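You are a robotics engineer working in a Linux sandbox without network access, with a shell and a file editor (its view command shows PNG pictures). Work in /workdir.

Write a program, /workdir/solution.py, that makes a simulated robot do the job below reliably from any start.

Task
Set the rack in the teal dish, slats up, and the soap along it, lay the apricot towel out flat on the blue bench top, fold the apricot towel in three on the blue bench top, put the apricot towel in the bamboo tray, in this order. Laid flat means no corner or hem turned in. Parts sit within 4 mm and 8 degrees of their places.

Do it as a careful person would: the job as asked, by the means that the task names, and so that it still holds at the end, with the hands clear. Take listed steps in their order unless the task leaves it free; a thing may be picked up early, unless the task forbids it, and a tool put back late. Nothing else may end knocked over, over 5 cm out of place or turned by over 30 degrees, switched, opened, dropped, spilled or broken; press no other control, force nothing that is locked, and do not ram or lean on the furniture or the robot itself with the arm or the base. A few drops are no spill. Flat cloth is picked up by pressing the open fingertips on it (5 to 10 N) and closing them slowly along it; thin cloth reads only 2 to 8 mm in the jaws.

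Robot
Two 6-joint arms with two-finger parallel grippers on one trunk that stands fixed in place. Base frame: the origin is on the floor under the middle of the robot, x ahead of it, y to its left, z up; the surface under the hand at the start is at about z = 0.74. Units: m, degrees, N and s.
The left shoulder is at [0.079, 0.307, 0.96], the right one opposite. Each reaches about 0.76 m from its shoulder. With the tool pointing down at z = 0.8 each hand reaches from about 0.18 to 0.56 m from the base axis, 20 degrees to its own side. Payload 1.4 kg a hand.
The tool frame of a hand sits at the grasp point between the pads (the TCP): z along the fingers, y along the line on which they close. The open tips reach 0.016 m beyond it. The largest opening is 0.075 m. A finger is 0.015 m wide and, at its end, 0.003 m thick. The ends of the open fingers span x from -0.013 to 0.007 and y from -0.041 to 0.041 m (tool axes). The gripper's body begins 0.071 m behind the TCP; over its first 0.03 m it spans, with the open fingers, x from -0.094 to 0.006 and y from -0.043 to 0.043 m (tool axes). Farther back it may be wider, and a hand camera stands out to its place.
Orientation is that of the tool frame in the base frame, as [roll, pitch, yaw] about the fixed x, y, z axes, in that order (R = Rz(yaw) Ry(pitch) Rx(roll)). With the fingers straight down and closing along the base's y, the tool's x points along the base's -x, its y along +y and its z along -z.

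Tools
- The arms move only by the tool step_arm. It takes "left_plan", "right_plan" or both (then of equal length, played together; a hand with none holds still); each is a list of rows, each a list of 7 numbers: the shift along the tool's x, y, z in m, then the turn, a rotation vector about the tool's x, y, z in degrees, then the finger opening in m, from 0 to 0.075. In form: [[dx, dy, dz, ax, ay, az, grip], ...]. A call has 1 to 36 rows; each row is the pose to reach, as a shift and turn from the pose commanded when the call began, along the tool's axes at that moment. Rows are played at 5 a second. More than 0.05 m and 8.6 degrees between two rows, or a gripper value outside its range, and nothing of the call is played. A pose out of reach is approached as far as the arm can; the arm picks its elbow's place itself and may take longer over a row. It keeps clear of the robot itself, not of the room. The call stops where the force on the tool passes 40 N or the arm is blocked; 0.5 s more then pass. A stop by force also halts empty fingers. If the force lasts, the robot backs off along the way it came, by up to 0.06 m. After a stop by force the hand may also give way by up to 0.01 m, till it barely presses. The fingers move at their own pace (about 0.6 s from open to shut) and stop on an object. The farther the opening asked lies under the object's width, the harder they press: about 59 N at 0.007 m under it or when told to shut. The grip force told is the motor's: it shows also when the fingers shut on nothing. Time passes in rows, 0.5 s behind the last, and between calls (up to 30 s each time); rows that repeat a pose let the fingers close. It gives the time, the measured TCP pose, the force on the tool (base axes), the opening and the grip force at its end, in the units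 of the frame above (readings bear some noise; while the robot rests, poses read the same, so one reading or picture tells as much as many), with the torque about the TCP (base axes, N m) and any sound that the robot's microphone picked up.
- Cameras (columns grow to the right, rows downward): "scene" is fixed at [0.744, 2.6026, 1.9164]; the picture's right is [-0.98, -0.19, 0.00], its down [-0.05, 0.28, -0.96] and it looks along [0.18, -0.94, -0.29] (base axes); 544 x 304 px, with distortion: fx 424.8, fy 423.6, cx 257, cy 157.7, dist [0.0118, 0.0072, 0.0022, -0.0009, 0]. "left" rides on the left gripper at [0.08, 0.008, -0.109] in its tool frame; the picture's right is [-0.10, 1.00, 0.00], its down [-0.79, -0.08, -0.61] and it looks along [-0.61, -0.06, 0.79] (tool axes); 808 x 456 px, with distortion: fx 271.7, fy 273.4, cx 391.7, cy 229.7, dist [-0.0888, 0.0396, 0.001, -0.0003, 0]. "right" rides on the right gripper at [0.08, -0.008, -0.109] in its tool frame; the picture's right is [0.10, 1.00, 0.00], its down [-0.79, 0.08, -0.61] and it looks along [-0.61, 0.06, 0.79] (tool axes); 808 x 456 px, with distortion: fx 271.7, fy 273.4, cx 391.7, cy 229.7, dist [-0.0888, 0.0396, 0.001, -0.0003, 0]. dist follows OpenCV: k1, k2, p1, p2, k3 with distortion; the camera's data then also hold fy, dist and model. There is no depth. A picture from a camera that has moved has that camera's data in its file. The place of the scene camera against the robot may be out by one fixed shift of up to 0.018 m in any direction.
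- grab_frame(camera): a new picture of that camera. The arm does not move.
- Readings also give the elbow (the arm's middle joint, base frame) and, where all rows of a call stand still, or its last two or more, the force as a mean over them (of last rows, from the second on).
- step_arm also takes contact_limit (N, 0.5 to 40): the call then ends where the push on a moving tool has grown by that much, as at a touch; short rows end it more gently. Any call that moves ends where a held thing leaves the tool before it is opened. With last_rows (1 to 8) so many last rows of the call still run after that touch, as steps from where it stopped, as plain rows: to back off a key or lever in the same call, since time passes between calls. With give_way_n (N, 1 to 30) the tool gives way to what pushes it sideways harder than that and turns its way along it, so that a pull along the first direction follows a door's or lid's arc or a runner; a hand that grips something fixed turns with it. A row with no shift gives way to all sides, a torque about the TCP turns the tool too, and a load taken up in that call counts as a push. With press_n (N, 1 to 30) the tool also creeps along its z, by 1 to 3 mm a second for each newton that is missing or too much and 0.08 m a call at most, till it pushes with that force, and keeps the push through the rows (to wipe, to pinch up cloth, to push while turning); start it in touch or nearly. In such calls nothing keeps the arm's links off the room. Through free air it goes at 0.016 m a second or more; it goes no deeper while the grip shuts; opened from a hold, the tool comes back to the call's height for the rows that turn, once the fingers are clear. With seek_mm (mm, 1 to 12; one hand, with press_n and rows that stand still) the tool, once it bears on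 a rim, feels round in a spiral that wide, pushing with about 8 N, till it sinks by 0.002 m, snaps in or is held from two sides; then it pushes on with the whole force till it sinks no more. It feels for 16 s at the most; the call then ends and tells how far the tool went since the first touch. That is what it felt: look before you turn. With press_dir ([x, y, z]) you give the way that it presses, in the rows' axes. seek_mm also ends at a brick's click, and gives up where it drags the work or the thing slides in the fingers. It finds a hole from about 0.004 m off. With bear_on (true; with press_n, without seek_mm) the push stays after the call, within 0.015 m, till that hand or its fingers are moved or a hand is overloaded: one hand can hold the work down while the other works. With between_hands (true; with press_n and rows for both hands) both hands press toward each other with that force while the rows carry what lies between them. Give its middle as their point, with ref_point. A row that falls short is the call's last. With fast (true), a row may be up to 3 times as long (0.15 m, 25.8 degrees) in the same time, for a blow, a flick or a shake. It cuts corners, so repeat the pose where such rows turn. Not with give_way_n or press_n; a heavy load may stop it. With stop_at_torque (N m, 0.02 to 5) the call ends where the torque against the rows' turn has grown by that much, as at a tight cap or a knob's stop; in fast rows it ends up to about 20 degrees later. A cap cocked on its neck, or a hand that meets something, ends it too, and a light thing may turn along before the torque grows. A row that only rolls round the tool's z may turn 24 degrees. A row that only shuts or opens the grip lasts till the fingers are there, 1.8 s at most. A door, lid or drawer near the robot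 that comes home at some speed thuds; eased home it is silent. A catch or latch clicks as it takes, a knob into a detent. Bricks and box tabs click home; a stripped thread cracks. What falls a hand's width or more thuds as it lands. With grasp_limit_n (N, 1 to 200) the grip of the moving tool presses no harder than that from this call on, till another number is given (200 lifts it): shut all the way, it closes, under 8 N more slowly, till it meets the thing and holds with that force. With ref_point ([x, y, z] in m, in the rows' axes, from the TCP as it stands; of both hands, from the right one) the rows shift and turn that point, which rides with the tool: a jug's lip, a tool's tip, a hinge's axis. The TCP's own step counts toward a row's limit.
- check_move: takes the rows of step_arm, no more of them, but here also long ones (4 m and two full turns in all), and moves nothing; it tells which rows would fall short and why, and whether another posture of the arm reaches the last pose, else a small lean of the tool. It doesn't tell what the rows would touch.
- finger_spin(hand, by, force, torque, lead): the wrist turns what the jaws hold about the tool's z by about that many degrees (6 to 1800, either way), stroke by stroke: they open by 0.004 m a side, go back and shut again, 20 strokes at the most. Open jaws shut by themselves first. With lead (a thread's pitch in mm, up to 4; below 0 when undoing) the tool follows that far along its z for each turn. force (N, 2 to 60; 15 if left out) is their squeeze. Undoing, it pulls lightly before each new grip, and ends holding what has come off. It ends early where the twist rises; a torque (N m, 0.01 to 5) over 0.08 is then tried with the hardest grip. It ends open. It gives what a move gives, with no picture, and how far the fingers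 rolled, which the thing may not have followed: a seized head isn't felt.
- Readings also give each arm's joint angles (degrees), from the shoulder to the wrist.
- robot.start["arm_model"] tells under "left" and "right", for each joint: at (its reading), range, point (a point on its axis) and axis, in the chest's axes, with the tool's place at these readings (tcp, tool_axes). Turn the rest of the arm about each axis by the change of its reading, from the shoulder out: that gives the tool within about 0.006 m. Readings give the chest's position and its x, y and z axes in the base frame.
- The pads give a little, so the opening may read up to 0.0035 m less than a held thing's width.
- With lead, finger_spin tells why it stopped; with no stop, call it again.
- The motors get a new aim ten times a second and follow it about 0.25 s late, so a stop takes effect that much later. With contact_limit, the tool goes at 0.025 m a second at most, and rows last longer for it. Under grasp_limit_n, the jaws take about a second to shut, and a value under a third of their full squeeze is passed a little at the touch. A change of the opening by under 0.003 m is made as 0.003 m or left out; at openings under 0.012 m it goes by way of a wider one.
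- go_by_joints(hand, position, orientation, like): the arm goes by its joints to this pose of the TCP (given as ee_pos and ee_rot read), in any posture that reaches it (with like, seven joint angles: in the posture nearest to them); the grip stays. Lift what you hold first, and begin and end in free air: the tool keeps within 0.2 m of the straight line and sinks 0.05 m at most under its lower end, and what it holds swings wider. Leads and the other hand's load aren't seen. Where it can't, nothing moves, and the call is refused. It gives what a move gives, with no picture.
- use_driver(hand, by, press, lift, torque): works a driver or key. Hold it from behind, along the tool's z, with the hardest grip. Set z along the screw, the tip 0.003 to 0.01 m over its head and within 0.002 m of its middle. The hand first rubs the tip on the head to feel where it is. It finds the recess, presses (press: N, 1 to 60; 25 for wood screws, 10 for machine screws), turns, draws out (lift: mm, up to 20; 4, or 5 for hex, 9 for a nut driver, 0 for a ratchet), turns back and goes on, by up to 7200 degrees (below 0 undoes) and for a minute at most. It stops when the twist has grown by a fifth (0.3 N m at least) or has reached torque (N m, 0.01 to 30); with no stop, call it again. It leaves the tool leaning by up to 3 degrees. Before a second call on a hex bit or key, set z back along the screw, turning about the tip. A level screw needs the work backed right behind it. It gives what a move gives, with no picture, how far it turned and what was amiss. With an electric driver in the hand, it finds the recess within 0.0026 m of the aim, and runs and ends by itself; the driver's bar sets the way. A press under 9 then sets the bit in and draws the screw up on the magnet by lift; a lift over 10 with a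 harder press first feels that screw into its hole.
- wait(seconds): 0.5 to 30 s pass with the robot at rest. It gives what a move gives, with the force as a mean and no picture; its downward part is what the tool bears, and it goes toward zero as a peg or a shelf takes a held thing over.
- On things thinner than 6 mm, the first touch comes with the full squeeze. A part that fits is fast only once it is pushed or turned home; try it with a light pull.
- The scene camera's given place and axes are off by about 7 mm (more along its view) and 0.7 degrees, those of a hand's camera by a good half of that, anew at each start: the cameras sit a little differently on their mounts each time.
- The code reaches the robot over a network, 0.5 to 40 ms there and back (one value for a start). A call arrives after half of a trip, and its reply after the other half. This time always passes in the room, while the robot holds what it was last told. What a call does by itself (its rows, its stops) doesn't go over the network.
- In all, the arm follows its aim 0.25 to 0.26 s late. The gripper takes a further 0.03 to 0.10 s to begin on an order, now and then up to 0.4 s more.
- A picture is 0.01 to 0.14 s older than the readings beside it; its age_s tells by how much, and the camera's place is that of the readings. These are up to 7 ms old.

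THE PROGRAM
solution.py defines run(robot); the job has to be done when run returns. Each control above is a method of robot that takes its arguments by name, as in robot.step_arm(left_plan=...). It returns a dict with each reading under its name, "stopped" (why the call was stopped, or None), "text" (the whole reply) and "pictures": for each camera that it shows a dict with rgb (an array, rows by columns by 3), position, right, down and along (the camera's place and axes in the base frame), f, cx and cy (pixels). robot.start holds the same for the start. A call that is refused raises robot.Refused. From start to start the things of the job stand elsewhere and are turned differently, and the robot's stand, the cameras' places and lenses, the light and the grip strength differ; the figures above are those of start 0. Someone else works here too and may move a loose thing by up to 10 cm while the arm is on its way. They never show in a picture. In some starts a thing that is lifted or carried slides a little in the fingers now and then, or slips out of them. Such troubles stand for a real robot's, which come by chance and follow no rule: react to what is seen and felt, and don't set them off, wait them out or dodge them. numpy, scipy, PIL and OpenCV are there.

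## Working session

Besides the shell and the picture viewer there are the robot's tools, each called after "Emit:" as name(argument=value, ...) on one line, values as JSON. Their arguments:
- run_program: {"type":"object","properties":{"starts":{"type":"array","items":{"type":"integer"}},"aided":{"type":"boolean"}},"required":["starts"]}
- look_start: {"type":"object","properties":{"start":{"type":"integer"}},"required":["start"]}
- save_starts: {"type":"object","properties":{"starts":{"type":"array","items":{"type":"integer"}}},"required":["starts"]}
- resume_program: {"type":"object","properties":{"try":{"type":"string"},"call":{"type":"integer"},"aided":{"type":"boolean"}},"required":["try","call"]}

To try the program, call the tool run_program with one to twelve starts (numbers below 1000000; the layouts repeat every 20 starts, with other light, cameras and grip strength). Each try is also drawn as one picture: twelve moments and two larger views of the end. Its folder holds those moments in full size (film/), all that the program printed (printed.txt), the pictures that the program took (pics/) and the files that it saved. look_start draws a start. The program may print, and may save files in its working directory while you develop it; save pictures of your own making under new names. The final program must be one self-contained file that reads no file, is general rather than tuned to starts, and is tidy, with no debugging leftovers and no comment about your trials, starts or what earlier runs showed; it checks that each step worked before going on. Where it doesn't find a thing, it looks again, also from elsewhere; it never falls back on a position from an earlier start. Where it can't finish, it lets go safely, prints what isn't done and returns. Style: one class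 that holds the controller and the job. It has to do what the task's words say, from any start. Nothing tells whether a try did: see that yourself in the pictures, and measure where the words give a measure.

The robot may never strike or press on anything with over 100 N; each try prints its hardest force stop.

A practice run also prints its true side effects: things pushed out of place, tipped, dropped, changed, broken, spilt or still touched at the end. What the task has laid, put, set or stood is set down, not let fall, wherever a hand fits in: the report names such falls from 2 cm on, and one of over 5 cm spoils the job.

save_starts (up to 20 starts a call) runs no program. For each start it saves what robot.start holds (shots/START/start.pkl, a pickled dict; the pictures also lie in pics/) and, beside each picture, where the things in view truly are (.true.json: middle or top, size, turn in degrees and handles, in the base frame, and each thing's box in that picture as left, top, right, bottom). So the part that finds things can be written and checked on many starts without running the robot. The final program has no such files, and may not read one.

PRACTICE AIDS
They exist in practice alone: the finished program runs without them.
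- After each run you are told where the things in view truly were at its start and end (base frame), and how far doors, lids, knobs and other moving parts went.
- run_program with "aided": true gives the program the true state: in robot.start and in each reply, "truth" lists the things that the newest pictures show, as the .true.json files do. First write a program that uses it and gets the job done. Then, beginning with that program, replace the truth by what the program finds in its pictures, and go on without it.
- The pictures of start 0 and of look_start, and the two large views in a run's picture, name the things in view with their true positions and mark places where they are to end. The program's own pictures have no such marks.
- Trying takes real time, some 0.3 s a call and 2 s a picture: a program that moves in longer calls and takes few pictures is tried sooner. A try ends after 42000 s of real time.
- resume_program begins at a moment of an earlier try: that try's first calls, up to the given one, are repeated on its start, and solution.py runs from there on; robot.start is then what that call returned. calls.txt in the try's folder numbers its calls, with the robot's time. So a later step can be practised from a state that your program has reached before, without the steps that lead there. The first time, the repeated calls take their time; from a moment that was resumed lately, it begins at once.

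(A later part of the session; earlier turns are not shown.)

```bash
cd /workdir/runs; sed -n '/DROP soap/,$p' 041_start407/log.txt | head -24 | cut -c1-150; echo; sed -n '/DROP rack/,$p' 041_start402/log.txt | head -36 | cut -c1-150; echo; sed -n '/DROP soap/,$p' 041_start414/log.txt | head -44 | cut -c1-170; echo; sed -n '/DROP rack/,$p' 041_start411/log.txt | head -30 | cut -c1-150
```

```text
  ## DROP soap (0.02, -0.027, -15) [ 2 -1  7] 1 0 | [-54  -2  12] 3 24 [0.423, -0.034, 0.748]
95 look left ['dish']
96 98.0 play_rows<rise<park 1 L[ 0.405 -0.041  0.121] w0.0750 F[-1.8, 2.0, -0.8] 
97 101.4 play_rows<park<pick 14 L[0.273 0.402 0.223] w0.0750 F[-2.4, -0.7, -2.2] 
98 104.5 play_rows<move<pick 13 R[ 0.376 -0.034  0.096] w0.0601 F[-2.8, -3.6, -0.6] 
99 105.7 play_rows<move<pick 3 R[ 0.375 -0.031  0.058] w0.0601 F[0.2, 0.2, 1.8] 
100 look right ['dish']
  ## PICK 100 106 False [ 2 -1  7] 1 0 | [-54  -2  12] 3 24 [0.423, -0.034, 0.748]
101 look left ['dish', 'tray']
102 106.9 play_rows<rise<park 2 R[ 0.377 -0.032  0.119] w0.0601 F[1.5, 0.8, -0.9] 
103 110.1 play_rows<park<lookouts 13 R[ 0.271 -0.4    0.224] w0.0601 F[-0.4, 1.2, -1.1] 
104 112.2 play_rows<move<lookouts 8 L[0.332 0.13  0.194] w0.0750 F[-2.0, 2.0, -0.2] 
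105 look left ['dish', 'tray']
106 114.6 play_rows<park<pick 7 L[0.272 0.4   0.222] w0.0750 F[-1.1, -0.6, -1.2] 
107 117.7 play_rows<move<pick 13 R[ 0.371 -0.03   0.094] w0.0601 F[-1.9, -2.4, -0.2] 
108 118.8 play_rows<move<pick 3 R[ 0.374 -0.031  0.055] w0.0601 F[-0.2, 1.3, -0.4] 
109 look right ['dish']
  ## PICK 109 119 False [ 2 -1  7] 1 0 | [-54  -2  12] 3 24 [0.423, -0.034, 0.748]
110 look left ['dish', 'tray']
111 120.1 play_rows<rise<park 2 R[ 0.374 -0.03   0.121] w0.0601 F[-1.0, -0.3, -1.4] 
112 123.2 play_rows<park<lookouts 13 R[ 0.274 -0.4    0.221] w0.0601 F[-2.8, 0.6, -2.0] 
113 125.3 play_rows<move<lookouts 8 L[0.331 0.128 0.196] w0.0750 F[-2.6, 1.2, -1.0] 
114 look left ['dish', 'tray']
115 127.6 play_rows<park<pick 7 L[0.272 0.4   0.222] w0.0750 F[-1.3, -0.9, -0.8] 

  ## DROP rack (0, 0.036, 0) [55 -5 11] -1 21 | [ 15 140   4] 15 0 [0.275, -0.086, 0.748]
26 look right ['dish', 'soap']
27 30.0 play_rows<move<pick 1 R[ 0.334 -0.087  0.095] w0.0661 F[-2.3, -1.6, 0.4] 
28 31.2 play_rows<move<pick 3 R[ 0.332 -0.086  0.055] w0.0661 F[1.1, 0.3, 0.7] 
29 look right ['dish', 'soap']
30 32.5 play_rows<move<pick 2 R[ 0.33  -0.091  0.061] w0.0661 F[2.2, 2.4, -0.3] 
31 look right ['soap']
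  ## PICK 31 32 False [55 -5 11] -1 21 | [ 15 140   4] 15 0 [0.275, -0.086, 0.748]
32 look right ['soap']
33 33.9 play_rows<rise<lookouts 2 R[ 0.329 -0.092  0.12 ] w0.0661 F[-0.5, 0.2, -1.1] 
34 37.0 play_rows<move<lookouts 13 R[ 0.334 -0.132  0.197] w0.0661 F[-0.5, -1.2, -1.1] 
35 look right ['basket', 'dish', 'soap']
36 40.2 play_rows<move<pick 12 R[ 0.331 -0.087  0.093] w0.0661 F[-1.1, -1.1, 1.1] 
37 41.4 play_rows<move<pick 3 R[ 0.33  -0.086  0.053] w0.0661 F[-0.5, 0.0, 1.5] 
38 look right ['soap']
39 42.6 play_rows<move<pick 2 R[ 0.329 -0.089  0.061] w0.0661 F[1.1, 1.0, -0.5] 
40 look right ['soap']
41 44.2 set_grip<pick<g<seat 3 R[ 0.329 -0.089  0.062] w0.0750 F[0.2, 1.6, -1.2] 
42 44.9 play_rows<rise<pick 1 R[ 0.328 -0.089  0.08 ] w0.0750 F[-0.3, -0.1, -1.1] 
43 48.5 play_rows<slide_clear<g 15 R[ 0.33  -0.093  0.051] w0.0252 F[-1.8, -0.3, 1.4] 
44 50.8 press<slide_clear<g<pick 9 R[ 0.33  -0.094  0.034] w0.0252 F[0.1, 0.8, 5.7] 
45 53.1 press<slide_clear<g<pick 9 R[ 0.378 -0.095  0.018] w0.0252 F[-2.1, -1.3, 0.3] 
46 54.5 play_rows<move<slide_clear 2 R[ 0.38  -0.095  0.086] w0.0750 F[0.6, 0.5, -1.1] 
  ## SLIDE_CLEAR 46 54 False [57 -6 11] 0 20 | [ 15 140   4] 15 0 [0.275, -0.086, 0.748]
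  ## PICK 46 54 False [57 -6 11] 0 20 | [ 15 140   4] 15 0 [0.275, -0.086, 0.748]
47 look right ['basket', 'soap']
48 55.4 play_rows<rise<lookouts 1 R[ 0.382 -0.093  0.121] w0.0750 F[-0.5, -0.5, -2.0] 
49 56.7 play_rows<move<lookouts 4 R[ 0.335 -0.131  0.195] w0.0750 F[1.7, 1.3, 0.6] 
50 look right ['basket', 'dish', 'soap']
51 59.9 play_rows<move<pick 12 R[ 0.331 -0.093  0.094] w0.0661 F[0.3, -0.8, 1.2] 
52 61.1 play_rows<move<pick 3 R[ 0.328 -0.09   0.051] w0.0661 F[0.7, -0.5, 1.3] 
53 look right ['soap']
54 62.6 set_grip<pick<g<seat 3 R[ 0.327 -0.092  0.05 ] w0.0750 F[0.7, -0.5, 1.0] 
55 63.4 play_rows<rise<pick 1 R[ 0.323 -0.094  0.079] w0.0750 F[-0.3, -0.2, -2.6] 
56 66.7 play_rows<slide_clear<g 14 R[ 0.332 -0.087  0.051] w0.0249 F[-0.6, -0.5, 0.6] 
57 69.0 press<slide_clear<g<pick 9 R[ 0.331 -0.087  0.033] w0.0249 F[-0.6, 0.6, 4.8] 

  ## DROP soap (-0.048, 0.01, 20) [ 6 -4  7] 0 0 | [-63  25  18] -10 26 [0.281, -0.086, 0.748]
151 look right ['basket', 'dish']
152 155.1 play_rows<move<pick 4 R[ 0.204 -0.064  0.105] w0.0595 F[0.8, 0.5, -0.8] 
153 156.2 play_rows<move<pick 3 R[ 0.202 -0.063  0.062] w0.0595 F[0.3, 0.3, 0.4] 
154 look right ['dish']
155 157.2 play_rows<rise<pick 1 R[ 0.202 -0.064  0.079] w0.0595 F[-0.5, 0.2, -1.7] 
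156 159.6 play_rows<move<pick 24 R[ 0.2   -0.065  0.086] w0.0595 F[-0.5, -2.4, -0.1]  right hand out of reach, approached as far as the arm can: row 9 (row 9: the arm wou
157 160.3 play_rows<move<pick 17 R[ 0.2   -0.065  0.086] w0.0595 F[-0.5, -2.1, 0.3]  right hand out of reach, approached as far as the arm can: row 1 (row 1: the arm woul
158 look right ['basket', 'dish']
159 161.3 play_rows<move<settle 16 R[ 0.2   -0.064  0.087] w0.0595 F[-0.9, -1.7, -0.3]  right hand out of reach, approached as far as the arm can: row 1 (row 1: the arm w
160 162.0 play_rows<move<settle 16 R[ 0.2   -0.064  0.087] w0.0595 F[0.0, -1.5, -0.1]  right hand out of reach, approached as far as the arm can: row 1 (row 1: the arm wo
161 162.8 play_rows<move<settle 16 R[ 0.2   -0.064  0.087] w0.0595 F[0.1, -1.7, 0.3]  right hand out of reach, approached as far as the arm can: row 1 (row 1: the arm wou
162 163.5 play_rows<move<close_on 16 R[ 0.2   -0.064  0.087] w0.0595 F[-0.9, -1.2, 0.4]  right hand out of reach, approached as far as the arm can: row 1 (row 1: the arm 
163 164.8 set_grip<pick<g<seat 3 R[ 0.2   -0.064  0.087] w0.0746 F[-0.9, -1.5, 0.0] 
164 167.3 play_rows<slide_clear<g 9 R[ 0.201 -0.065  0.056] w0.0275 F[-1.1, -0.9, -0.7] 
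165 169.7 press<slide_clear<g<pick 9 R[ 0.203 -0.064  0.045] w0.0246 F[0.1, 0.1, 5.2] 
166 172.0 press<slide_clear<g<pick 9 R[ 0.223 -0.039  0.044] w0.0246 F[-3.2, -2.4, 3.3] 
167 173.5 play_rows<move<slide_clear 2 R[ 0.232 -0.032  0.107] w0.0749 F[1.1, 1.1, -0.3] 
  ## SLIDE_CLEAR 167 174 False [ 7 -4  7] 0 0 | [-62  37  17] -1 24 [0.297, -0.078, 0.748]
  ## PICK 167 174 False [ 7 -4  7] 0 0 | [-62  37  17] -1 24 [0.297, -0.078, 0.748]
168 look right ['basket', 'dish']
169 174.3 play_rows<rise<lookouts 1 R[ 0.232 -0.032  0.12 ] w0.0749 F[-0.3, -0.7, -1.7] 
170 175.9 play_rows<move<lookouts 5 R[ 0.334 -0.132  0.198] w0.0749 F[-1.1, 0.0, -1.2] 
171 look right ['basket', 'dish']
172 177.8 play_rows<move<pick 5 R[ 0.222 -0.041  0.096] w0.0598 F[0.9, 0.8, 1.1] 
173 178.9 play_rows<move<pick 3 R[ 0.224 -0.042  0.056] w0.0598 F[-0.6, 0.2, 0.4] 
174 look right ['dish']
175 180.0 play_rows<rise<pick 1 R[ 0.222 -0.045  0.081] w0.0598 F[0.2, 0.6, -1.8] 
176 181.3 play_rows<move<pick 4 R[ 0.218 -0.046  0.104] w0.0598 F[2.0, 3.2, 0.7] 
177 182.4 play_rows<move<pick 3 R[ 0.219 -0.045  0.062] w0.0598 F[-0.2, 0.4, 0.8] 
178 look right []
  ## PICK 178 182 False [ 7 -4  7] 0 0 | [-62  37  17] -1 24 [0.297, -0.078, 0.748]
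179 look right []
180 183.6 play_rows<rise<lookouts 2 R[ 0.221 -0.044  0.122] w0.0598 F[0.9, 1.0, -1.2] 
181 185.3 play_rows<move<lookouts 6 R[ 0.332 -0.131  0.193] w0.0598 F[-2.1, -1.3, 0.1] 
182 look right ['basket', 'dish']
183 187.5 play_rows<park<lookouts 7 R[ 0.273 -0.402  0.224] w0.0598 F[0.2, 0.7, -1.1] 
184 189.7 play_rows<move<lookouts 8 L[0.33  0.127 0.194] w0.0749 F[-3.0, 1.7, -1.7] 
185 look left ['basket', 'dish', 'tray']
186 192.2 play_rows<park<lookouts 8 L[0.271 0.402 0.224] w0.0749 F[-1.3, -0.2, -1.0] 
187 194.7 play_rows<move<lookouts 10 R[ 0.423 -0.293  0.225] w0.0598 F[-4.6, -0.7, -1.1] 
188 look right ['basket', 'dish']
189 197.3 play_rows<park<lookouts 9 R[ 0.273 -0.4    0.227] w0.0598 F[2.0, -0.5, 1.5] 
190 199.9 play_rows<move<lookouts 10 L[0.421 0.294 0.222] w0.0749 F[-3.5, -0.3, -1.8] 

  ## DROP rack (0, 0.02, 0) [ 31 -33   7] 0 171 | [-39 115   4] 23 0 [0.431, 0.084, 0.748]
30 look left ['dish', 'soap']
    seen rack est [ 28.4 -31.4   4.4] -1.0 0 true [ 31 -33   7] 0 171
31 31.8 play_rows<move<pick 2 L[0.456 0.05  0.094] w0.0672 F[-5.8, 2.6, -0.7] 
32 33.0 play_rows<move<pick 3 L[0.454 0.053 0.052] w0.0672 F[2.3, -1.6, -0.2] 
33 look left ['dish', 'soap']
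    seen rack est [ 29.7 -34.1   5.3] -0.3 0 true [ 31 -33   7] 0 171
34 34.2 play_rows<move<settle 2 L[0.451 0.052 0.028] w0.0672 F[-0.6, 0.7, 1.5] 
35 34.9 play_rows<move<settle 1 L[0.452 0.054 0.031] w0.0672 F[-3.7, 2.5, -0.5] 
36 35.6 play_rows<move<settle 1 L[0.456 0.049 0.034] w0.0672 F[1.8, -1.8, -0.7] 
37 37.4 play_rows<move<close_on 3 L[0.453 0.051 0.014] w0.0672 F[-3.8, 1.2, 1.4] 
38 38.1 play_rows<move<settle 1 L[0.451 0.053 0.014] w0.0672 F[-2.3, 1.5, -0.3] 
39 38.9 play_rows<move<settle 1 L[0.455 0.049 0.017] w0.0672 F[-2.7, 1.8, -0.9] 
40 39.6 play_rows<move<settle 1 L[0.457 0.051 0.017] w0.0672 F[3.5, -1.9, -0.4] 
41 40.3 play_rows<move<settle 1 L[0.451 0.05  0.015] w0.0672 F[3.3, -1.7, -1.2] 
42 45.2 set_grip<close_on<pick<g 6 L[0.447 0.052 0.017] w0.0000 F[-0.5, -0.1, -0.4] 
43 46.9 set_grip<pick<g<seat 3 L[0.449 0.05  0.017] w0.0752 F[1.4, -1.4, -1.4] 
44 47.8 play_rows<rise<pick 2 L[0.451 0.049 0.079] w0.0752 F[1.2, -0.4, -2.5] 
45 51.2 play_rows<slide_clear<g 14 L[0.457 0.05  0.034] w0.0252 F[-2.6, 1.8, 1.0] 
46 53.5 press<slide_clear<g<pick 9 L[0.457 0.049 0.016] w0.0252 F[-0.5, 1.3, 4.0] 
47 55.2 press<slide_clear<g<pick 9 L[0.485 0.029 0.034] w0.0252 F[-1.6, 2.0, 8.3]  left hand out of reach, approached as far as the arm can: row 6 (ro
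48 56.1 play_rows<move<slide_clear 2 L[0.469 0.039 0.062] w0.0520 F[-0.5, 0.2, -0.4] 
  ## SLIDE_CLEAR 48 56 False [ 39 -40  49] 0 173 | [-46 125   4] 24 0 [0.438, 0.074, 0.748]
  ## PICK 48 56 False [ 39 -40  49] 0 173 | [-46 125   4] 24 0 [0.438, 0.074, 0.748]
49 look left ['dish']
50 57.2 play_rows<rise<lookouts 2 L[0.483 0.026 0.122] w0.0520 F[1.1, -0.9, -1.2] 
51 59.1 play_rows<move<lookouts 7 L[0.309 0.139 0.23 ] w0.0520 F[2.2, -1.4, 1.9] 
52 look left ['soap', 'tray']
53 61.2 play_rows<park<lookouts 7 L[0.265 0.401 0.222] w0.0520 F[-0.6, 0.3, 0.6] 
54 63.3 play_rows<move<lookouts 8 R[ 0.33  -0.124  0.191] w0.0752 F[-0.5, 0.4, 0.0] 
```

```bash
cd /workdir/dev; ls; wc -l part*.py; cat build.sh; ls ../runs | tail -20
```

```text
__pycache__
build.sh
common.py
core.py
dry.py
ed.py
ev.sh
g_common.py
guard.npy
guard.py
harness.py
kin.py
lab.py
last.sh
lay.py
lg.sh
m.py
m_fric.py
m_g1.py
m_parts.py
old
old21
old28
old30
old35
old36
old40
old_air_cloth.txt
overlay.py
part0_head.py
part1_motion.py
part2_vision.py
part3_parts.py
part4_cloth.py
part5_clothsight.py
part6_spread.py
part7_fold.py
part8_job.py
part9_tail.py
relook.py
replay0.py
replay1.py
sh.py
shapefit.py
sheet.py
study.py
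study2.py
study3.py
   150 part0_head.py
   200 part1_motion.py
   395 part2_vision.py
   328 part3_parts.py
   221 part4_cloth.py
   128 part5_clothsight.py
   303 part6_spread.py
   165 part7_fold.py
    41 part8_job.py
     3 part9_tail.py
  1934 total
#!/bin/bash
# build.sh [harness main file]  -> ../solution.py ; always writes core.py
cd /workdir/dev
cat part[0-9]*.py > core.py
if [ -n "$1" ]; then cat core.py harness.py $1 > ../solution.py; else cp core.py ../solution.py; fi
python3 -c "import ast;ast.parse(open('/workdir/solution.py').read())"
037_start318
037_start319
038_start314
039_start314
040_start202
040_start303
040_start307
040_start312
040_start314
040_start319
040_start402
040_start414
041_start400
041_start402
041_start405
041_start407
041_start411
041_start413
041_start414
041_start416
```

```bash
cd /workdir/dev; cat part0_head.py part1_motion.py part2_vision.py
```

```text
"""Soap dish and guest towel job for a robot with two soft arms and hand cameras.

The arms' readings are some degrees and millimetres off, so every picture is also used to
refine a model of each arm and its camera against the bench's edges and the things on it.
All poses in the job are true poses in the base frame; the model turns them into readings.
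"""
from types import SimpleNamespace

import cv2
import numpy as np
from scipy.linalg import block_diag
from scipy.spatial.transform import Rotation

HANDS = ("left", "right")
SIDE = {"left": 1, "right": -1}
OTHER = {"left": "right", "right": "left"}

STEPS = ("the rack in the dish", "the soap on the rack", "the towel laid flat", "the towel folded", "the towel in the tray")
PATIENCE = 1700.0  # seconds after which the towel is not laid out anew

# The robot (m, degrees).
SHOULDER = {hand: np.array([0.06, 0.3 * SIDE[hand], 0.96]) for hand in HANDS}
UPPER_ARM, FOREARM, WRIST_DROP, SHOULDER_OUT = 0.264, (0.245, 0.06), 0.074, 0.02
WRIST_TO_TCP = np.array([-0.044, 0.0, -0.1663])
JOINT_LOW = np.array([-148.0, -88.0, 2.0, -88.0, 2.0, -118.0])
JOINT_HIGH = np.array([173.0, 118.0, 175.0, 88.0, 178.0, 118.0])
FRICTION = np.array([0.26, 0.72, 0.35, 0.2, 0.42, 0.31])  # how far each joint trails its aim
FULL_STRETCH, LEAST_BEND = 0.512, 27.0
DOWN = np.diag([-1.0, 1.0, -1.0])
TIP = np.array([-0.002, 0.0, 0.016])  # middle of the fingertips in the tool frame
FINGER = np.array([[0.007, 0.0, 0.016], [-0.013, 0.0, 0.016], [-0.06, 0.0, -0.06], [0.007, 0.03, -0.06]])
GRIPPER_BODY = np.array([[x, y, -0.064] for x in (-0.094, 0.006) for y in (-0.06, 0.06)])
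CAMERA_BODY = np.array([0.087, 0.0, -0.118])
OPEN = 0.075

# The things: length, width, height (m).
TOP = 0.74
SIZE = {"bench": (0.69, 1.186, 0.036), "dish": (0.104, 0.064, 0.016), "rack": (0.09, 0.05, 0.022),
        "soap": (0.07, 0.044, 0.024), "tray": (0.329, 0.209, 0.02), "basket": (0.2, 0.2, 0.035)}
TOWEL = (0.45, 0.26)
CELL = 0.002  # the grain of charts of the bench
STANDING = {"dish": 0.052, "tray": 0.02, "basket": 0.036}  # heights of what the towel has to keep off
HANG = {hand: np.array([0.52, 0.03 * SIDE[hand]]) for hand in HANDS}  # where each hand lets the towel hang
HANG_HEIGHT = 0.635
SIDEWAYS = {hand: -98.0 * SIDE[hand] for hand in HANDS}  # the roll at which cloth leaves the jaws toward the other hand
GRASP_HEIGHT, CARRY_HEIGHT = 0.0143, 0.042  # fingertips over a part's underside; a carried part over the bench
SEAT = {"rack": 0.004, "soap": 0.026}  # height of each part's underside when it is in its place
RIM_CLEAR = 0.0203  # how high the fingertips stay, so as not to get wedged in the dish
SEATED = {"rack": 0.0018, "soap": 0.0022}  # how far off a part may be seen, so as to be well within its limit

# What is estimated: for each arm six joint offsets (degrees), the camera's shift (mm) and turn
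# (degrees) on its mount, its lens scale (%) and centre (px); for each thing x, y (mm) and turn.
SLOT = {"left": slice(0, 15), "right": slice(15, 30), "bench": slice(30, 33), "dish": slice(33, 36),
        "tray": slice(36, 39), "rack": slice(39, 42), "soap": slice(42, 45), "basket": slice(45, 48)}
SLOTS = 48
ARM_SPREAD = [0.9, 0.9, 0.9, 2.4, 1.5, 1.3, 2.8, 2.8, 2.8, 0.3, 0.3, 0.3, 1.2, 2.0, 2.0]
EDGE_NOISE = {"bench": 8.0, "tray": 8.0, "basket": 12.0, "dish": 3.5, "rack": 3.5, "soap": 3.5}  # px
JOINT_PLAY = np.array([0.2, 0.2, 0.2, 0.45, 0.5, 0.45])


def rot(axis, degrees):
    """Rotation matrix about the base's x (0), y (1) or z (2)."""
    c, s = np.cos(np.radians(degrees)), np.sin(np.radians(degrees))
    i, j = (axis + 1) % 3, (axis + 2) % 3
    m = np.eye(3)
    m[i, i], m[i, j], m[j, i], m[j, j] = c, -s, s, c
    return m


def turn(vector):
    """Rotation matrix of a rotation vector in degrees."""
    return cv2.Rodrigues(np.radians(np.asarray(vector, float)))[0]


def turn_of(matrix):
    """Rotation vector in degrees of a rotation matrix."""
    return Rotation.from_matrix(matrix).as_rotvec(degrees=True)


def unit(v):
    return np.asarray(v, float) / (np.linalg.norm(v) + 1e-12)


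def heading(v):
    return float(np.degrees(np.arctan2(v[1], v[0])))


def wrap(degrees, period=360.0):
    return (degrees + period / 2) % period - period / 2


def at(point, height):
    """The point's x and y at a height over the bench top."""
    return np.array([point[0], point[1], TOP + height])


def facing(yaw, tilt=0.0, toward=None):
    """Tool orientation: camera looking along yaw, fingers leaning by tilt toward a heading."""
    toward = yaw if toward is None else toward
    return rot(2, toward) @ rot(1, -tilt) @ rot(2, yaw - toward) @ DOWN


def rounded(length, width, radius, z):
    """Points round a rectangle with rounded corners."""
    a = np.radians(np.arange(4)[:, None] * 90 + np.arange(0, 91, 30))
    x = np.array([[1], [-1], [-1], [1]]) * (length / 2 - radius) + radius * np.cos(a)
    y = np.array([[1], [1], [-1], [-1]]) * (width / 2 - radius) + radius * np.sin(a)
    return np.c_[x.ravel(), y.ravel(), np.full(x.size, z)]


def block(length, width, low, high):
    return np.array([[i * length / 2, j * width / 2, z] for i in (-1, 1) for j in (-1, 1) for z in (low, high)])


# Points that span each thing's outline, from the middle of its underside (the bench: of its top).
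SHAPE = {
    "bench": block(*SIZE["bench"][:2], -SIZE["bench"][2], 0.0),
    "dish": np.vstack([rounded(0.1041, 0.0641, 0.01, 0.014), rounded(0.1019, 0.0606, 0.0085, 0.0034)]),
    "rack": np.vstack([block(0.0892, 0.0496, 0.017, 0.022), block(0.077, 0.042, 0.0, 0.017)]),
    "soap": np.vstack([rounded(0.0696 - 2 * k, 0.0438 - 2 * k, 0.0074 - k, z) for k, dz in
                       ((0.0, 0.007), (0.001, 0.0035), (0.0035, 0.001), (0.0065, 0.0)) for z in (dz, 0.024 - dz)]),
    "basket": np.vstack([rounded(0.2, 0.2, 0.016, z) for z in (0.0, 0.035)]),
    "tray": np.vstack([rounded(0.329, 0.209, 0.012, 0.02), rounded(0.321, 0.201, 0.012, 0.0)]),
}


class BenchJob:
    """The controller, the vision and the job."""

    def __init__(self, robot):
        self.robot = robot
        self.reading = dict(robot.start)
        self.grip = {hand: OPEN for hand in HANDS}
        self.mount = {}
        for hand in HANDS:
            picture = robot.start["pictures"][hand]
            place, axes = self.read_pose(hand)
            self.mount[hand] = (axes.T @ (picture["position"] - place), axes.T @ self.picture_axes(picture))
        self.state = np.zeros(SLOTS)
        self.covariance = np.diag(np.r_[ARM_SPREAD, ARM_SPREAD, [30.0, 30.0, 0.1], [300.0, 300.0, 90.0] * 5] ** 2)
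        self.play = {hand: np.zeros(6) for hand in HANDS}
        self.lead = {hand: np.zeros(6) for hand in HANDS}
        self.bench_colour = {}
        self.found, self.tips_known = set(), set()
        self.on_bench = {"dish", "tray", "basket", "rack", "soap"}
        self.rack_offset = np.zeros(3)
        self.hold = dict.fromkeys(HANDS)  # the towel "anywhere", or a corner that was taken "hanging" or lying "flat"
        self.clamp = dict.fromkeys(HANDS)  # the tool's axes in those of a corner that was taken flat
        self.steps_done = 0

    # ------------------------------------------------------------------ kinematics

    @staticmethod
    def forward(hand, q):
        """TCP pose at six joint angles."""
        axes = rot(2, -SIDE[hand] * q[0])
        place = SHOULDER[hand] + axes[:, 0] * SHOULDER_OUT
        for angle, link in ((q[1], (0, 0, UPPER_ARM)), (q[2] - 90, (FOREARM[0], 0, FOREARM[1])),
                            (q[3] - 90, (0, 0, -WRIST_DROP))):
            axes = axes @ rot(1, angle)
            place = place + axes @ link
        axes = axes @ rot(0, SIDE[hand] * (q[4] - 90)) @ rot(2, SIDE[hand] * q[5])
        return place + axes @ WRIST_TO_TCP, axes @ DOWN

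    @staticmethod
    def inverse(hand, place, axes):
        """Joint angles for a TCP pose, and how far the arm is stretched for it."""
        wrist = place - axes @ DOWN @ WRIST_TO_TCP - SHOULDER[hand]
        swing = heading(wrist)
        local = rot(2, -swing) @ axes @ DOWN
        pitch = np.arctan2(local[0, 2], local[2, 2])
        out = np.hypot(*wrist[:2]) - SHOULDER_OUT + WRIST_DROP * np.sin(pitch)
        up = wrist[2] + WRIST_DROP * np.cos(pitch)
        stretch, forearm = np.hypot(out, up), np.hypot(*FOREARM)
        bend = np.arccos(np.clip((stretch ** 2 - UPPER_ARM ** 2 - forearm ** 2) / (2 * UPPER_ARM * forearm), -1, 1))
        q2 = np.arctan2(out, up) - np.arctan2(forearm * np.sin(bend), UPPER_ARM + forearm * np.cos(bend))
        q3 = bend + np.arctan2(FOREARM[1], FOREARM[0])
        q5 = np.pi / 2 - SIDE[hand] * np.arcsin(np.clip(local[1, 2], -1, 1))
        q6 = SIDE[hand] * np.arctan2(local[1, 0], local[1, 1])
        return np.r_[-SIDE[hand] * swing, np.degrees([q2, q3, pitch - q2 - q3 + np.pi, q5, q6])], stretch

    def slack(self, hand, place, axes, joints=6):
        """How much room the arm has left at a pose, in degrees or mm; below 0 it is out of reach."""
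        q, stretch = self.inverse(hand, place, axes)
        q = q - self.offsets(hand)
        return min(*np.minimum(q - JOINT_LOW, JOINT_HIGH - q)[:joints], (FULL_STRETCH - stretch) * 1000)

    def offsets(self, hand):
        return self.state[SLOT[hand]][:6] + self.play[hand]

    def read_pose(self, hand):
        axes = Rotation.from_euler("xyz", self.reading[hand + "_ee_rot"], degrees=True).as_matrix()
        return np.array(self.reading[hand + "_ee_pos"], float), axes

    def joints(self, hand):
        return self.inverse(hand, *self.read_pose(hand))[0]

    def pose(self, hand):
        """Where the TCP truly is."""
        return self.forward(hand, self.joints(hand) + self.offsets(hand))

    def tip(self, hand):
        place, axes = self.pose(hand)
        return place + axes @ TIP

    def width(self, hand):
        return self.reading[hand + "_gripper_width"]

    # ------------------------------------------------------------------ motion

    def step(self, **arguments):
        reply = self.robot.step_arm(**arguments)
        self.reading.update(reply)
        return reply["stopped"]

    def between(self, hand, start, end, count):
        """Poses from start to end: in a straight line where the arm can follow that, else by its joints."""
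        parts = np.arange(1, count + 1) / count
        line = [start[0] + (end[0] - start[0]) * t for t in parts]
        change = turn_of(end[1] @ start[1].T)
        q0, q1 = self.inverse(hand, *start)[0], self.inverse(hand, *end)[0]
        by_joints = [self.forward(hand, q0 + (q1 - q0) * t) for t in parts]
        least = min(0.0, self.slack(hand, *start), self.slack(hand, *end)) - 1.0
        for way in ([(p, turn(change * t) @ start[1]) for p, t in zip(line, parts)],
                    [(p, pose[1]) for p, pose in zip(line, by_joints)]):
            if all(self.slack(hand, *pose) >= least for pose in way):
                return way
        return by_joints

    def follow(self, ways, pace=0.04, hold=0, **options):
        """Move hands together through equally many (place, axes, opening) each; None keeps a value."""
        last = {hand: self.pose(hand) for hand in ways}
        rows = {hand: [] for hand in ways}
        for goals in zip(*ways.values()):
            ends = {hand: (last[hand][0] if g[0] is None else np.asarray(g[0], float),
                           last[hand][1] if g[1] is None else g[1]) for hand, g in zip(ways, goals)}
            count = 1
            while True:
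                legs = {hand: [last[hand]] + self.between(hand, last[hand], ends[hand], count) for hand in ways}
                excess = max(self.stride(a, b, pace, 7.5) for leg in legs.values() for a, b in zip(leg, leg[1:]))
                if excess <= 1.0 or count > 100:
                    break
                count = max(count + 1, int(np.ceil(count * excess)))
            for hand, goal in zip(ways, goals):
                opening = self.grip[hand] if goal[2] is None else goal[2]
                rows[hand] += [(*pose, opening) for pose in legs[hand][1:]]
                self.grip[hand] = opening
            last = ends
        return self.play_rows({hand: rows[hand] + rows[hand][-1:] * hold for hand in ways}, **options)

    @staticmethod
    def stride(a, b, length, angle):
        """The step between two poses, as a share of the greatest one allowed."""
        return max(np.linalg.norm(b[0] - a[0]) / length, np.linalg.norm(turn_of(b[1] @ a[1].T)) / angle)

    def play_rows(self, rows, yielding=False, **options):
        """Send rows of true poses, with each joint's aim ahead of the joint by what its friction holds back.

        What else an arm falls short by is made up for in the next call; yielding arms don't pull against each other for it.
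        """
        aims, limits = {}, np.array([0.0495, 8.5]) * (3 if options.get("fast") else 1)
        for hand in rows:
            self.free_elbow(hand)
            before, lead = self.joints(hand), self.lead[hand]
            aims[hand] = [(before + lead, rows[hand][0][2])]
            for place, axes, opening in rows[hand]:
                q = self.bent(self.inverse(hand, place, axes)[0] - self.offsets(hand), LEAST_BEND)
                lead = np.clip(lead + 12 * (q - before), -FRICTION, FRICTION)
                aims[hand].append((q + lead, opening))
                before = q
        i = 1
        while i < len(next(iter(aims.values()))):
            if all(self.stride(self.forward(hand, aim[i - 1][0]), self.forward(hand, aim[i][0]), *limits) <= 1
                   for hand, aim in aims.items()):
                i += 1
            else:
                for aim in aims.values():
                    aim.insert(i, ((aim[i - 1][0] + aim[i][0]) / 2, aim[i][1]))
        for first in range(0, i - 1, 36):
            plans = {}
            for hand, aim in aims.items():
                p0, r0 = self.forward(hand, aim[first][0])
                poses = [(*self.forward(hand, q), opening) for q, opening in aim[first + 1:first + 37]]
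                plans[hand + "_plan"] = [[float(v) for v in (*(r0.T @ (p - p0)), *turn_of(r0.T @ r), opening)]
                                         for p, r, opening in poses]
            stopped = self.step(**plans, **options)
            if any(np.linalg.norm(self.forward(hand, aim[:first + 37][-1][0])[0] - self.read_pose(hand)[0]) > 0.04
                   for hand, aim in aims.items()):
                stopped = stopped or "fell short"
            for hand, aim in aims.items():
                self.lead[hand] = np.zeros(6) if stopped else self.lead_left(hand, aim[:first + 37][-1][0], yielding)
            if stopped:
                return stopped
        return None

    @staticmethod
    def bent(q, least):
        """Joint angles with the elbow bent by that much at least, and the hand turned as before."""
        return q + max(0.0, least - q[2]) * np.array([0, -0.5, 1, -0.5, 0, 0])

    def free_elbow(self, hand):
        """Bend an elbow again that has gone through the straight arm; rows can't do that."""
< truncated lines 303-503 >
...: rays through both fingertips, with the points in the tool frame that they show."""
        opening, found, shifts = self.width(view.hand), [], []
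        if opening < 0.06 or view.hand in self.tips_known:
            return []
        for side in (-1, 1):
            point = np.array([0.006, side * (opening / 2 + 0.0017), TIP[2]])
            u, v = self.project(view, view.tool[0] + view.tool[1] @ point)[0].round().astype(int)
            window = np.s_[v - 28:v + 36, u - 30:u + 30]
            patch = cv2.resize(view.relative[window].max(2), None, fx=4, fy=4)
            behind, finger = np.percentile(patch, 75), np.percentile(patch, 4)
            _, labels = cv2.connectedComponents((patch < (behind + finger) / 2).astype(np.uint8))
            if behind < 2 * finger or not labels[-1].any():
                continue
            ys, xs = np.nonzero(labels == np.bincount(labels[-1][labels[-1] > 0]).argmax())
            top = ys.min()
            if not 8 < top < len(patch) - 45 or not 11 < np.ptp(xs[ys == top + 40]) / 4 < 17:
                continue
            pixel = [u - 30 + xs[ys == top + 8].mean() / 4 - 0.375, v - 28 + top / 4 - 0.5]
            if view.mask["bench"][int(pixel[1]) - 8:int(pixel[1]) - 4, int(pixel[0]) - 5:int(pixel[0]) + 6].all():
                found.append((self.rays(view, [pixel])[0], point))
                shifts.append(np.subtract(pixel, (u, v)))
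        if len(found) < 2 or np.linalg.norm(shifts[0] - shifts[1]) > 10:
            return []
        self.tips_known.add(view.hand)
        return found

    # ------------------------------------------------------------------ fitting outlines

    def thing(self, name, values=None):
        """Pose of a thing that stands on the bench."""
        x, y, yaw = self.state[SLOT[name]] if values is None else values
        return np.array([x / 1000, y / 1000, TOP]), rot(2, yaw)

    @staticmethod
    def pair(view, name, pose, rays, gate):
        """Pair outline rays with the nearest edges of the thing's shape; drop those over gate pixels off."""
        local = (SHAPE[name] @ pose[1].T + pose[0] - view.place) @ view.axes
        true = rays * view.scale + view.shift
        if name == "bench":
            x, y, _ = (view.place - pose[0]) @ pose[1]
            near, right, left = (int(v) for v in (x > SHAPE[name][0, 0], y > SHAPE[name][0, 1], y < SHAPE[name][2, 1]))
            edges = np.array([(near, 2 + near), (right, 4 + right), (2 + left, 6 + left), (5, 7)])
            a, b = local[edges[:, 0]], local[edges[:, 1]]
            normal = np.cross(a, b)
            off = np.abs(true @ normal.T) / np.hypot(normal[:, 0], normal[:, 1])
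            off[(true @ np.cross(normal, a).T < 0) | (true @ np.cross(b, normal).T < 0)] = 9.0
            nearest, off = off.argmin(1), off.min(1)
        else:
            flat = local[:, :2] / np.maximum(local[:, 2:], 0.01)
            hull = cv2.convexHull(flat.astype(np.float32), returnPoints=False)[:, 0]
            edges = np.c_[hull, np.roll(hull, -1)]
            along = flat[edges[:, 1]] - flat[edges[:, 0]]
            normal = along[:, ::-1] * [1, -1] / (np.linalg.norm(along, axis=1, keepdims=True) + 1e-9)
            off = true[:, :2] @ normal.T - (normal * flat[edges[:, 0]]).sum(1)
            nearest, off = off.argmax(1), np.abs(off.max(1))
        keep = off * view.picture["f"] < gate
        return rays[keep], edges[nearest[keep]]

    @staticmethod
    def misfit(view, name, pose, rays, edges):
        """Pixel distances of paired rays from their edges."""
        local = (SHAPE[name] @ pose[1].T + pose[0] - view.place) @ view.axes
        a, b = local[edges[:, 0]], local[edges[:, 1]]
        normal = a[:, [1, 2, 0]] * b[:, [2, 0, 1]] - a[:, [2, 0, 1]] * b[:, [1, 2, 0]]
        return ((normal * (rays * view.scale + view.shift)).sum(1) * view.picture["f"]
                / (np.hypot(normal[:, 0], normal[:, 1]) + 1e-12))

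    def fit(self, view, name, rays, start, spread, gates=(60, 30, 15, 8, 5, 3, 3)):
        """Fit a thing's pose to its outline; spread: how far (mm, degrees) it may move along and about its axes."""
        spread = np.asarray(spread, float)
        free, change = np.flatnonzero(spread), np.zeros(6)

        def pose(c):
            return start[0] + start[1] @ c[:3] / 1000, start[1] @ turn(c[3:])

        information = np.diag(spread[free] ** -2.0)
        for gate in gates:
            paired = self.pair(view, name, pose(change), rays, gate)
            error = self.misfit(view, name, pose(change), *paired)
            slope = np.stack([(self.misfit(view, name, pose(change + 0.05 * np.eye(6)[i]), *paired) - error) / 0.05
                              for i in free], 1)
            weighted = slope.T / (4.0 + (6.0 * error / gate) ** 2)
            information = weighted @ slope + np.diag(spread[free] ** -2.0)
            change[free] -= np.linalg.solve(information, weighted @ error + change[free] / spread[free] ** 2)
        doubt = np.zeros(6)
        doubt[free] = np.sqrt(np.diag(np.linalg.inv(information)))
        error = self.misfit(view, name, pose(change), *self.pair(view, name, pose(change), rays, 3.0))
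        score = (1 - (error / 3.0) ** 2).sum()
        return SimpleNamespace(pose=pose(change), rays=rays, doubt=doubt, agreeing=len(error), score=score, flaw=1 - score / len(rays))

    def patches(self, view, name):
        """The patches of a thing's colour that lie over the bench: (mask, middle, length, width)."""
        mask = cv2.morphologyEx(view.mask[name].astype(np.uint8), cv2.MORPH_OPEN, np.ones((2, 2), np.uint8))
        gap = {"rack": 7, "dish": 41, "basket": 41}.get(name, 1)
        joined = cv2.dilate(mask, np.ones((gap, gap), np.uint8))
        _, labels, stats, middles = cv2.connectedComponentsWithStats(joined)
        found = []
        for i in 1 + np.argsort(-stats[1:, 4])[:10]:
            region = ((labels == i) & (mask > 0)).astype(np.uint8)
            if region.sum() < 120 or not self.over_bench(self.cast(view, self.rays(view, middles[i:i + 1]), 0.02), 0.01)[0]:
                continue
            ground = self.cast(view, self.rays(view, cv2.convexHull(cv2.findNonZero(region))[:, 0]), 0.7 * SIZE[name][2])
            middle, sides, _ = cv2.minAreaRect(ground[:, :2].astype(np.float32))
            found.append((region, np.array(middle), max(sides), min(sides)))
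        return found

    def search(self, view, name, height=0.0, beside=None, fallen=False):
        """Find a thing that stands at a height over the bench, or that has fallen and lies anyhow, wherever it is in the picture."""
        length, width, tall = SIZE[name]
        leans, spread, doubt, least = [(0, 0)], [60, 60, 6, 0, 0, 40], 3, 0.7
        if fallen:
            leans, spread, doubt, least = [(0, 0), (25, 0), (-25, 0), (0, 25), (0, -25), (90, 0)], [30, 30, 30, 25, 25, 40], 10, 0.5
        best = None
        for region, middle, long_side, short_side in self.patches(view, name):
            if not (least * length < long_side < 1.15 * length + 0.04 and 0.7 * least * width < short_side < 1.15 * width + 0.04):
                continue
            rays = self.outline(view, name, region, view.mask["bench"] if beside is None else beside)
            if len(rays) < 20:
                continue
            for axes in (rot(2, yaw) @ turn([*lean, 0]) for yaw in (0, 45, 90, 135) for lean in leans):
                match = self.fit(view, name, rays, (at(middle, height + tall / 2) - axes[:, 2] * tall / 2, axes), spread)
                if match.doubt[[0, 1, 5]].max() < doubt and match.agreeing > 0.8 * len(rays) and (not best or match.score > best.score):
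                    best = match
        return best

    def track(self, view, name, pose, spread, beside=None, margin=14):
        """Find a thing near where it is expected, also if only part of it shows."""
        hull = cv2.convexHull(self.project(view, SHAPE[name] @ pose[1].T + pose[0]).clip(-2000, 3000).astype(np.int32))
        near = cv2.fillConvexPoly(np.zeros(view.dark.shape, np.uint8), hull, 1)
        near = cv2.dilate(near, np.ones((2 * margin + 1,) * 2, np.uint8))
        region = cv2.morphologyEx(view.mask[name].astype(np.uint8) & near, cv2.MORPH_OPEN, np.ones((2, 2), np.uint8))
        if region.sum() < 100:
            return None
        rays = self.outline(view, name, region, view.mask["bench"] if beside is None else beside)
        if len(rays) < 15:
            return None
        match = self.fit(view, name, rays, pose, spread, (margin + 4, margin, 8, 5, 3, 3))
        return match if match.agreeing > max(14, 0.6 * len(rays)) else None

    def place_bench(self, views):
        """A first guess of the bench's place: its outlines run along its edges, or inside them round what hides it."""
        def score(view, place):
            self.state[SLOT["bench"]] = place
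            near, edges = self.pair(view, "bench", self.thing("bench"), view.bench, 30)
            error = self.misfit(view, "bench", self.thing("bench"), near, edges)
            outside, near_outside = ((~self.over_bench(self.cast(view, rays))).sum() for rays in (view.bench, near))
            return (1 - (error / 30) ** 2).sum() - 2 * (outside - near_outside)

        guesses = [(x, y, 0.0) for x in range(440, 801, 30) for y in range(-150, 401, 30)]
        self.state[SLOT["bench"]] = max(guesses, key=lambda place: sum(score(view, place) for view in views))
        self.found.add("bench")

    def adjust(self, view, seen, tips, gates):
        """One Kalman update of the arm model and the things' places; seen: {name: (rays, guessed place)}.

        Each picture has its own joint play, and each thing may have jumped since the last one.
        """
        loose = [name for name in seen if name != "bench"]
        play = slice(SLOTS, SLOTS + 6)
        jump = {name: slice(play.stop + 3 * i, play.stop + 3 * i + 3) for i, name in enumerate(loose)}
        prior = np.r_[self.state, np.zeros(6 + 3 * len(loose))]
        z = np.r_[view.state, view.play, np.zeros(3 * len(loose))]
        for name in loose:
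            z[jump[name]] = seen[name][1] - z[SLOT[name]]
        jump_spread = {name: np.array([100.0, 100.0, 60.0]) for name in loose}
        known = np.linalg.inv(self.covariance)
        arm = SLOT[view.hand]

        def pose(v, name):
            return self.thing(name, v[SLOT[name]] + (v[jump[name]] if name in jump else 0.0))

        def errors(v, pairs):
            self.aim(view, v[arm], v[play])
            parts = [self.misfit(view, name, pose(v, name), *pairs[name]) for name in seen]
            for ray, point in tips:
                local = (view.tool[0] + view.tool[1] @ point - view.place) @ view.axes
                parts.append((local / local[2] - ray * view.scale - view.shift)[:2] * view.picture["f"])
            return np.concatenate(parts)

        for count, gate in enumerate(gates):
            self.aim(view, z[arm], z[play])
            pairs = {name: self.pair(view, name, pose(z, name), seen[name][0], gate) for name in seen}
            error = errors(z, pairs)
            slope = np.zeros((len(error), len(z)))
            for i in np.r_[(arm, *(SLOT[name] for name in seen))]:
                slope[:, i] = (errors(z + 0.02 * (np.arange(len(z)) == i), pairs) - error) / 0.02
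            slope[:, play] = slope[:, arm][:, :6]
            for name in loose:
                slope[:, jump[name]] = slope[:, SLOT[name]]
            noise = np.concatenate([np.full(len(pairs[name][0]), max(EDGE_NOISE[name], gate / 1.5)) for name in seen])
            weight = np.r_[noise ** -2.0 / (1 + (2.5 * error[:len(noise)] / gate) ** 2), np.full(2 * len(tips), 3.0)]
            belief = block_diag(known, np.diag(np.concatenate([JOINT_PLAY, *jump_spread.values()]) ** -2.0))
            covariance = np.linalg.inv(belief + (slope.T * weight) @ slope)
            z = z - covariance @ (belief @ (z - prior) + (slope.T * weight) @ error)
            if count == len(gates) - 3:
                for name in loose:
                    doubt = covariance[jump[name], jump[name]] + np.eye(3)
                    if name in self.found and z[jump[name]] @ np.linalg.solve(doubt, z[jump[name]]) < 12:
                        jump_spread[name] = np.array([0.6, 0.6, 0.5])
        merge = np.eye(SLOTS, len(z))
        for name in loose:
            merge[SLOT[name], jump[name]] = np.eye(3)
        view.state, view.play = merge @ z, z[play]
        self.aim(view, z[arm], view.play)
        return merge @ covariance @ merge.T

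    def take_view(self, hand):
        """A hand's picture, with its colours sorted and the rays through the bench's outline."""
        self.reading.update(self.robot.grab_frame(camera=hand))
        view = SimpleNamespace(hand=hand, picture=self.reading["pictures"][hand], play=np.zeros(6), q=self.joints(hand))
        self.aim(view, self.state[SLOT[hand]], view.play)
        self.sort_colours(view)
        bench = cv2.morphologyEx(view.mask["bench"].astype(np.uint8), cv2.MORPH_OPEN, np.ones((3, 3), np.uint8))
        _, labels, stats, _ = cv2.connectedComponentsWithStats(bench)
        bench = ((stats[:, 4] > (1500 if "bench" in self.found else 12000))[labels] & (labels > 0)).astype(np.uint8)
        view.bench = self.outline(view, "bench", bench, ~np.any([view.mask[name] for name in ("towel", "wood", "basket", "gripper")], 0))
        return view

    def look(self, hand):
        """Take a picture, refine the model with it and note which things it shows."""
        view = self.take_view(hand)
        seen, tips, view.state = {"bench": (view.bench, None)}, self.fingertips(view), self.state
        joints = np.arange(6) + SLOT[hand].start
        self.covariance[joints, joints] += (0.3 * JOINT_PLAY) ** 2
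        rough = self.covariance[joints, joints].sum() > 5
        self.adjust(view, seen, tips, (45, 45, 30, 20, 12, 8, 5) if rough else (14, 9, 5))
        for name in sorted(self.on_bench):
            match = None
            if name in self.found:
                match = self.track(view, name, self.thing(name, view.state[SLOT[name]]), [12, 12, 2, 0, 0, 6])
            if match is None or match.agreeing < 0.8 * len(match.rays):
                match = self.search(view, name) or match
            if match and name in self.found and name in STANDING and np.linalg.norm(match.pose[0] - self.thing(name)[0]) > 0.14:
                continue  # nothing is moved that far; it is something of the same colour
            if match and unit(view.place - match.pose[0])[2] > 0.5:
                yaw, before = heading(match.pose[1][:, 0]), self.state[SLOT[name]][2]
                seen[name] = (match.rays, np.r_[match.pose[0][:2] * 1000, before + wrap(yaw - before, 90 if name == "basket" else 180)])
        self.covariance = self.adjust(view, seen, tips, (10, 6, 4, 3, 3))
        self.state, self.play[hand] = view.state, view.play
        self.found |= set(seen)
        view.seen, view.evidence = set(seen), seen
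        return view
```

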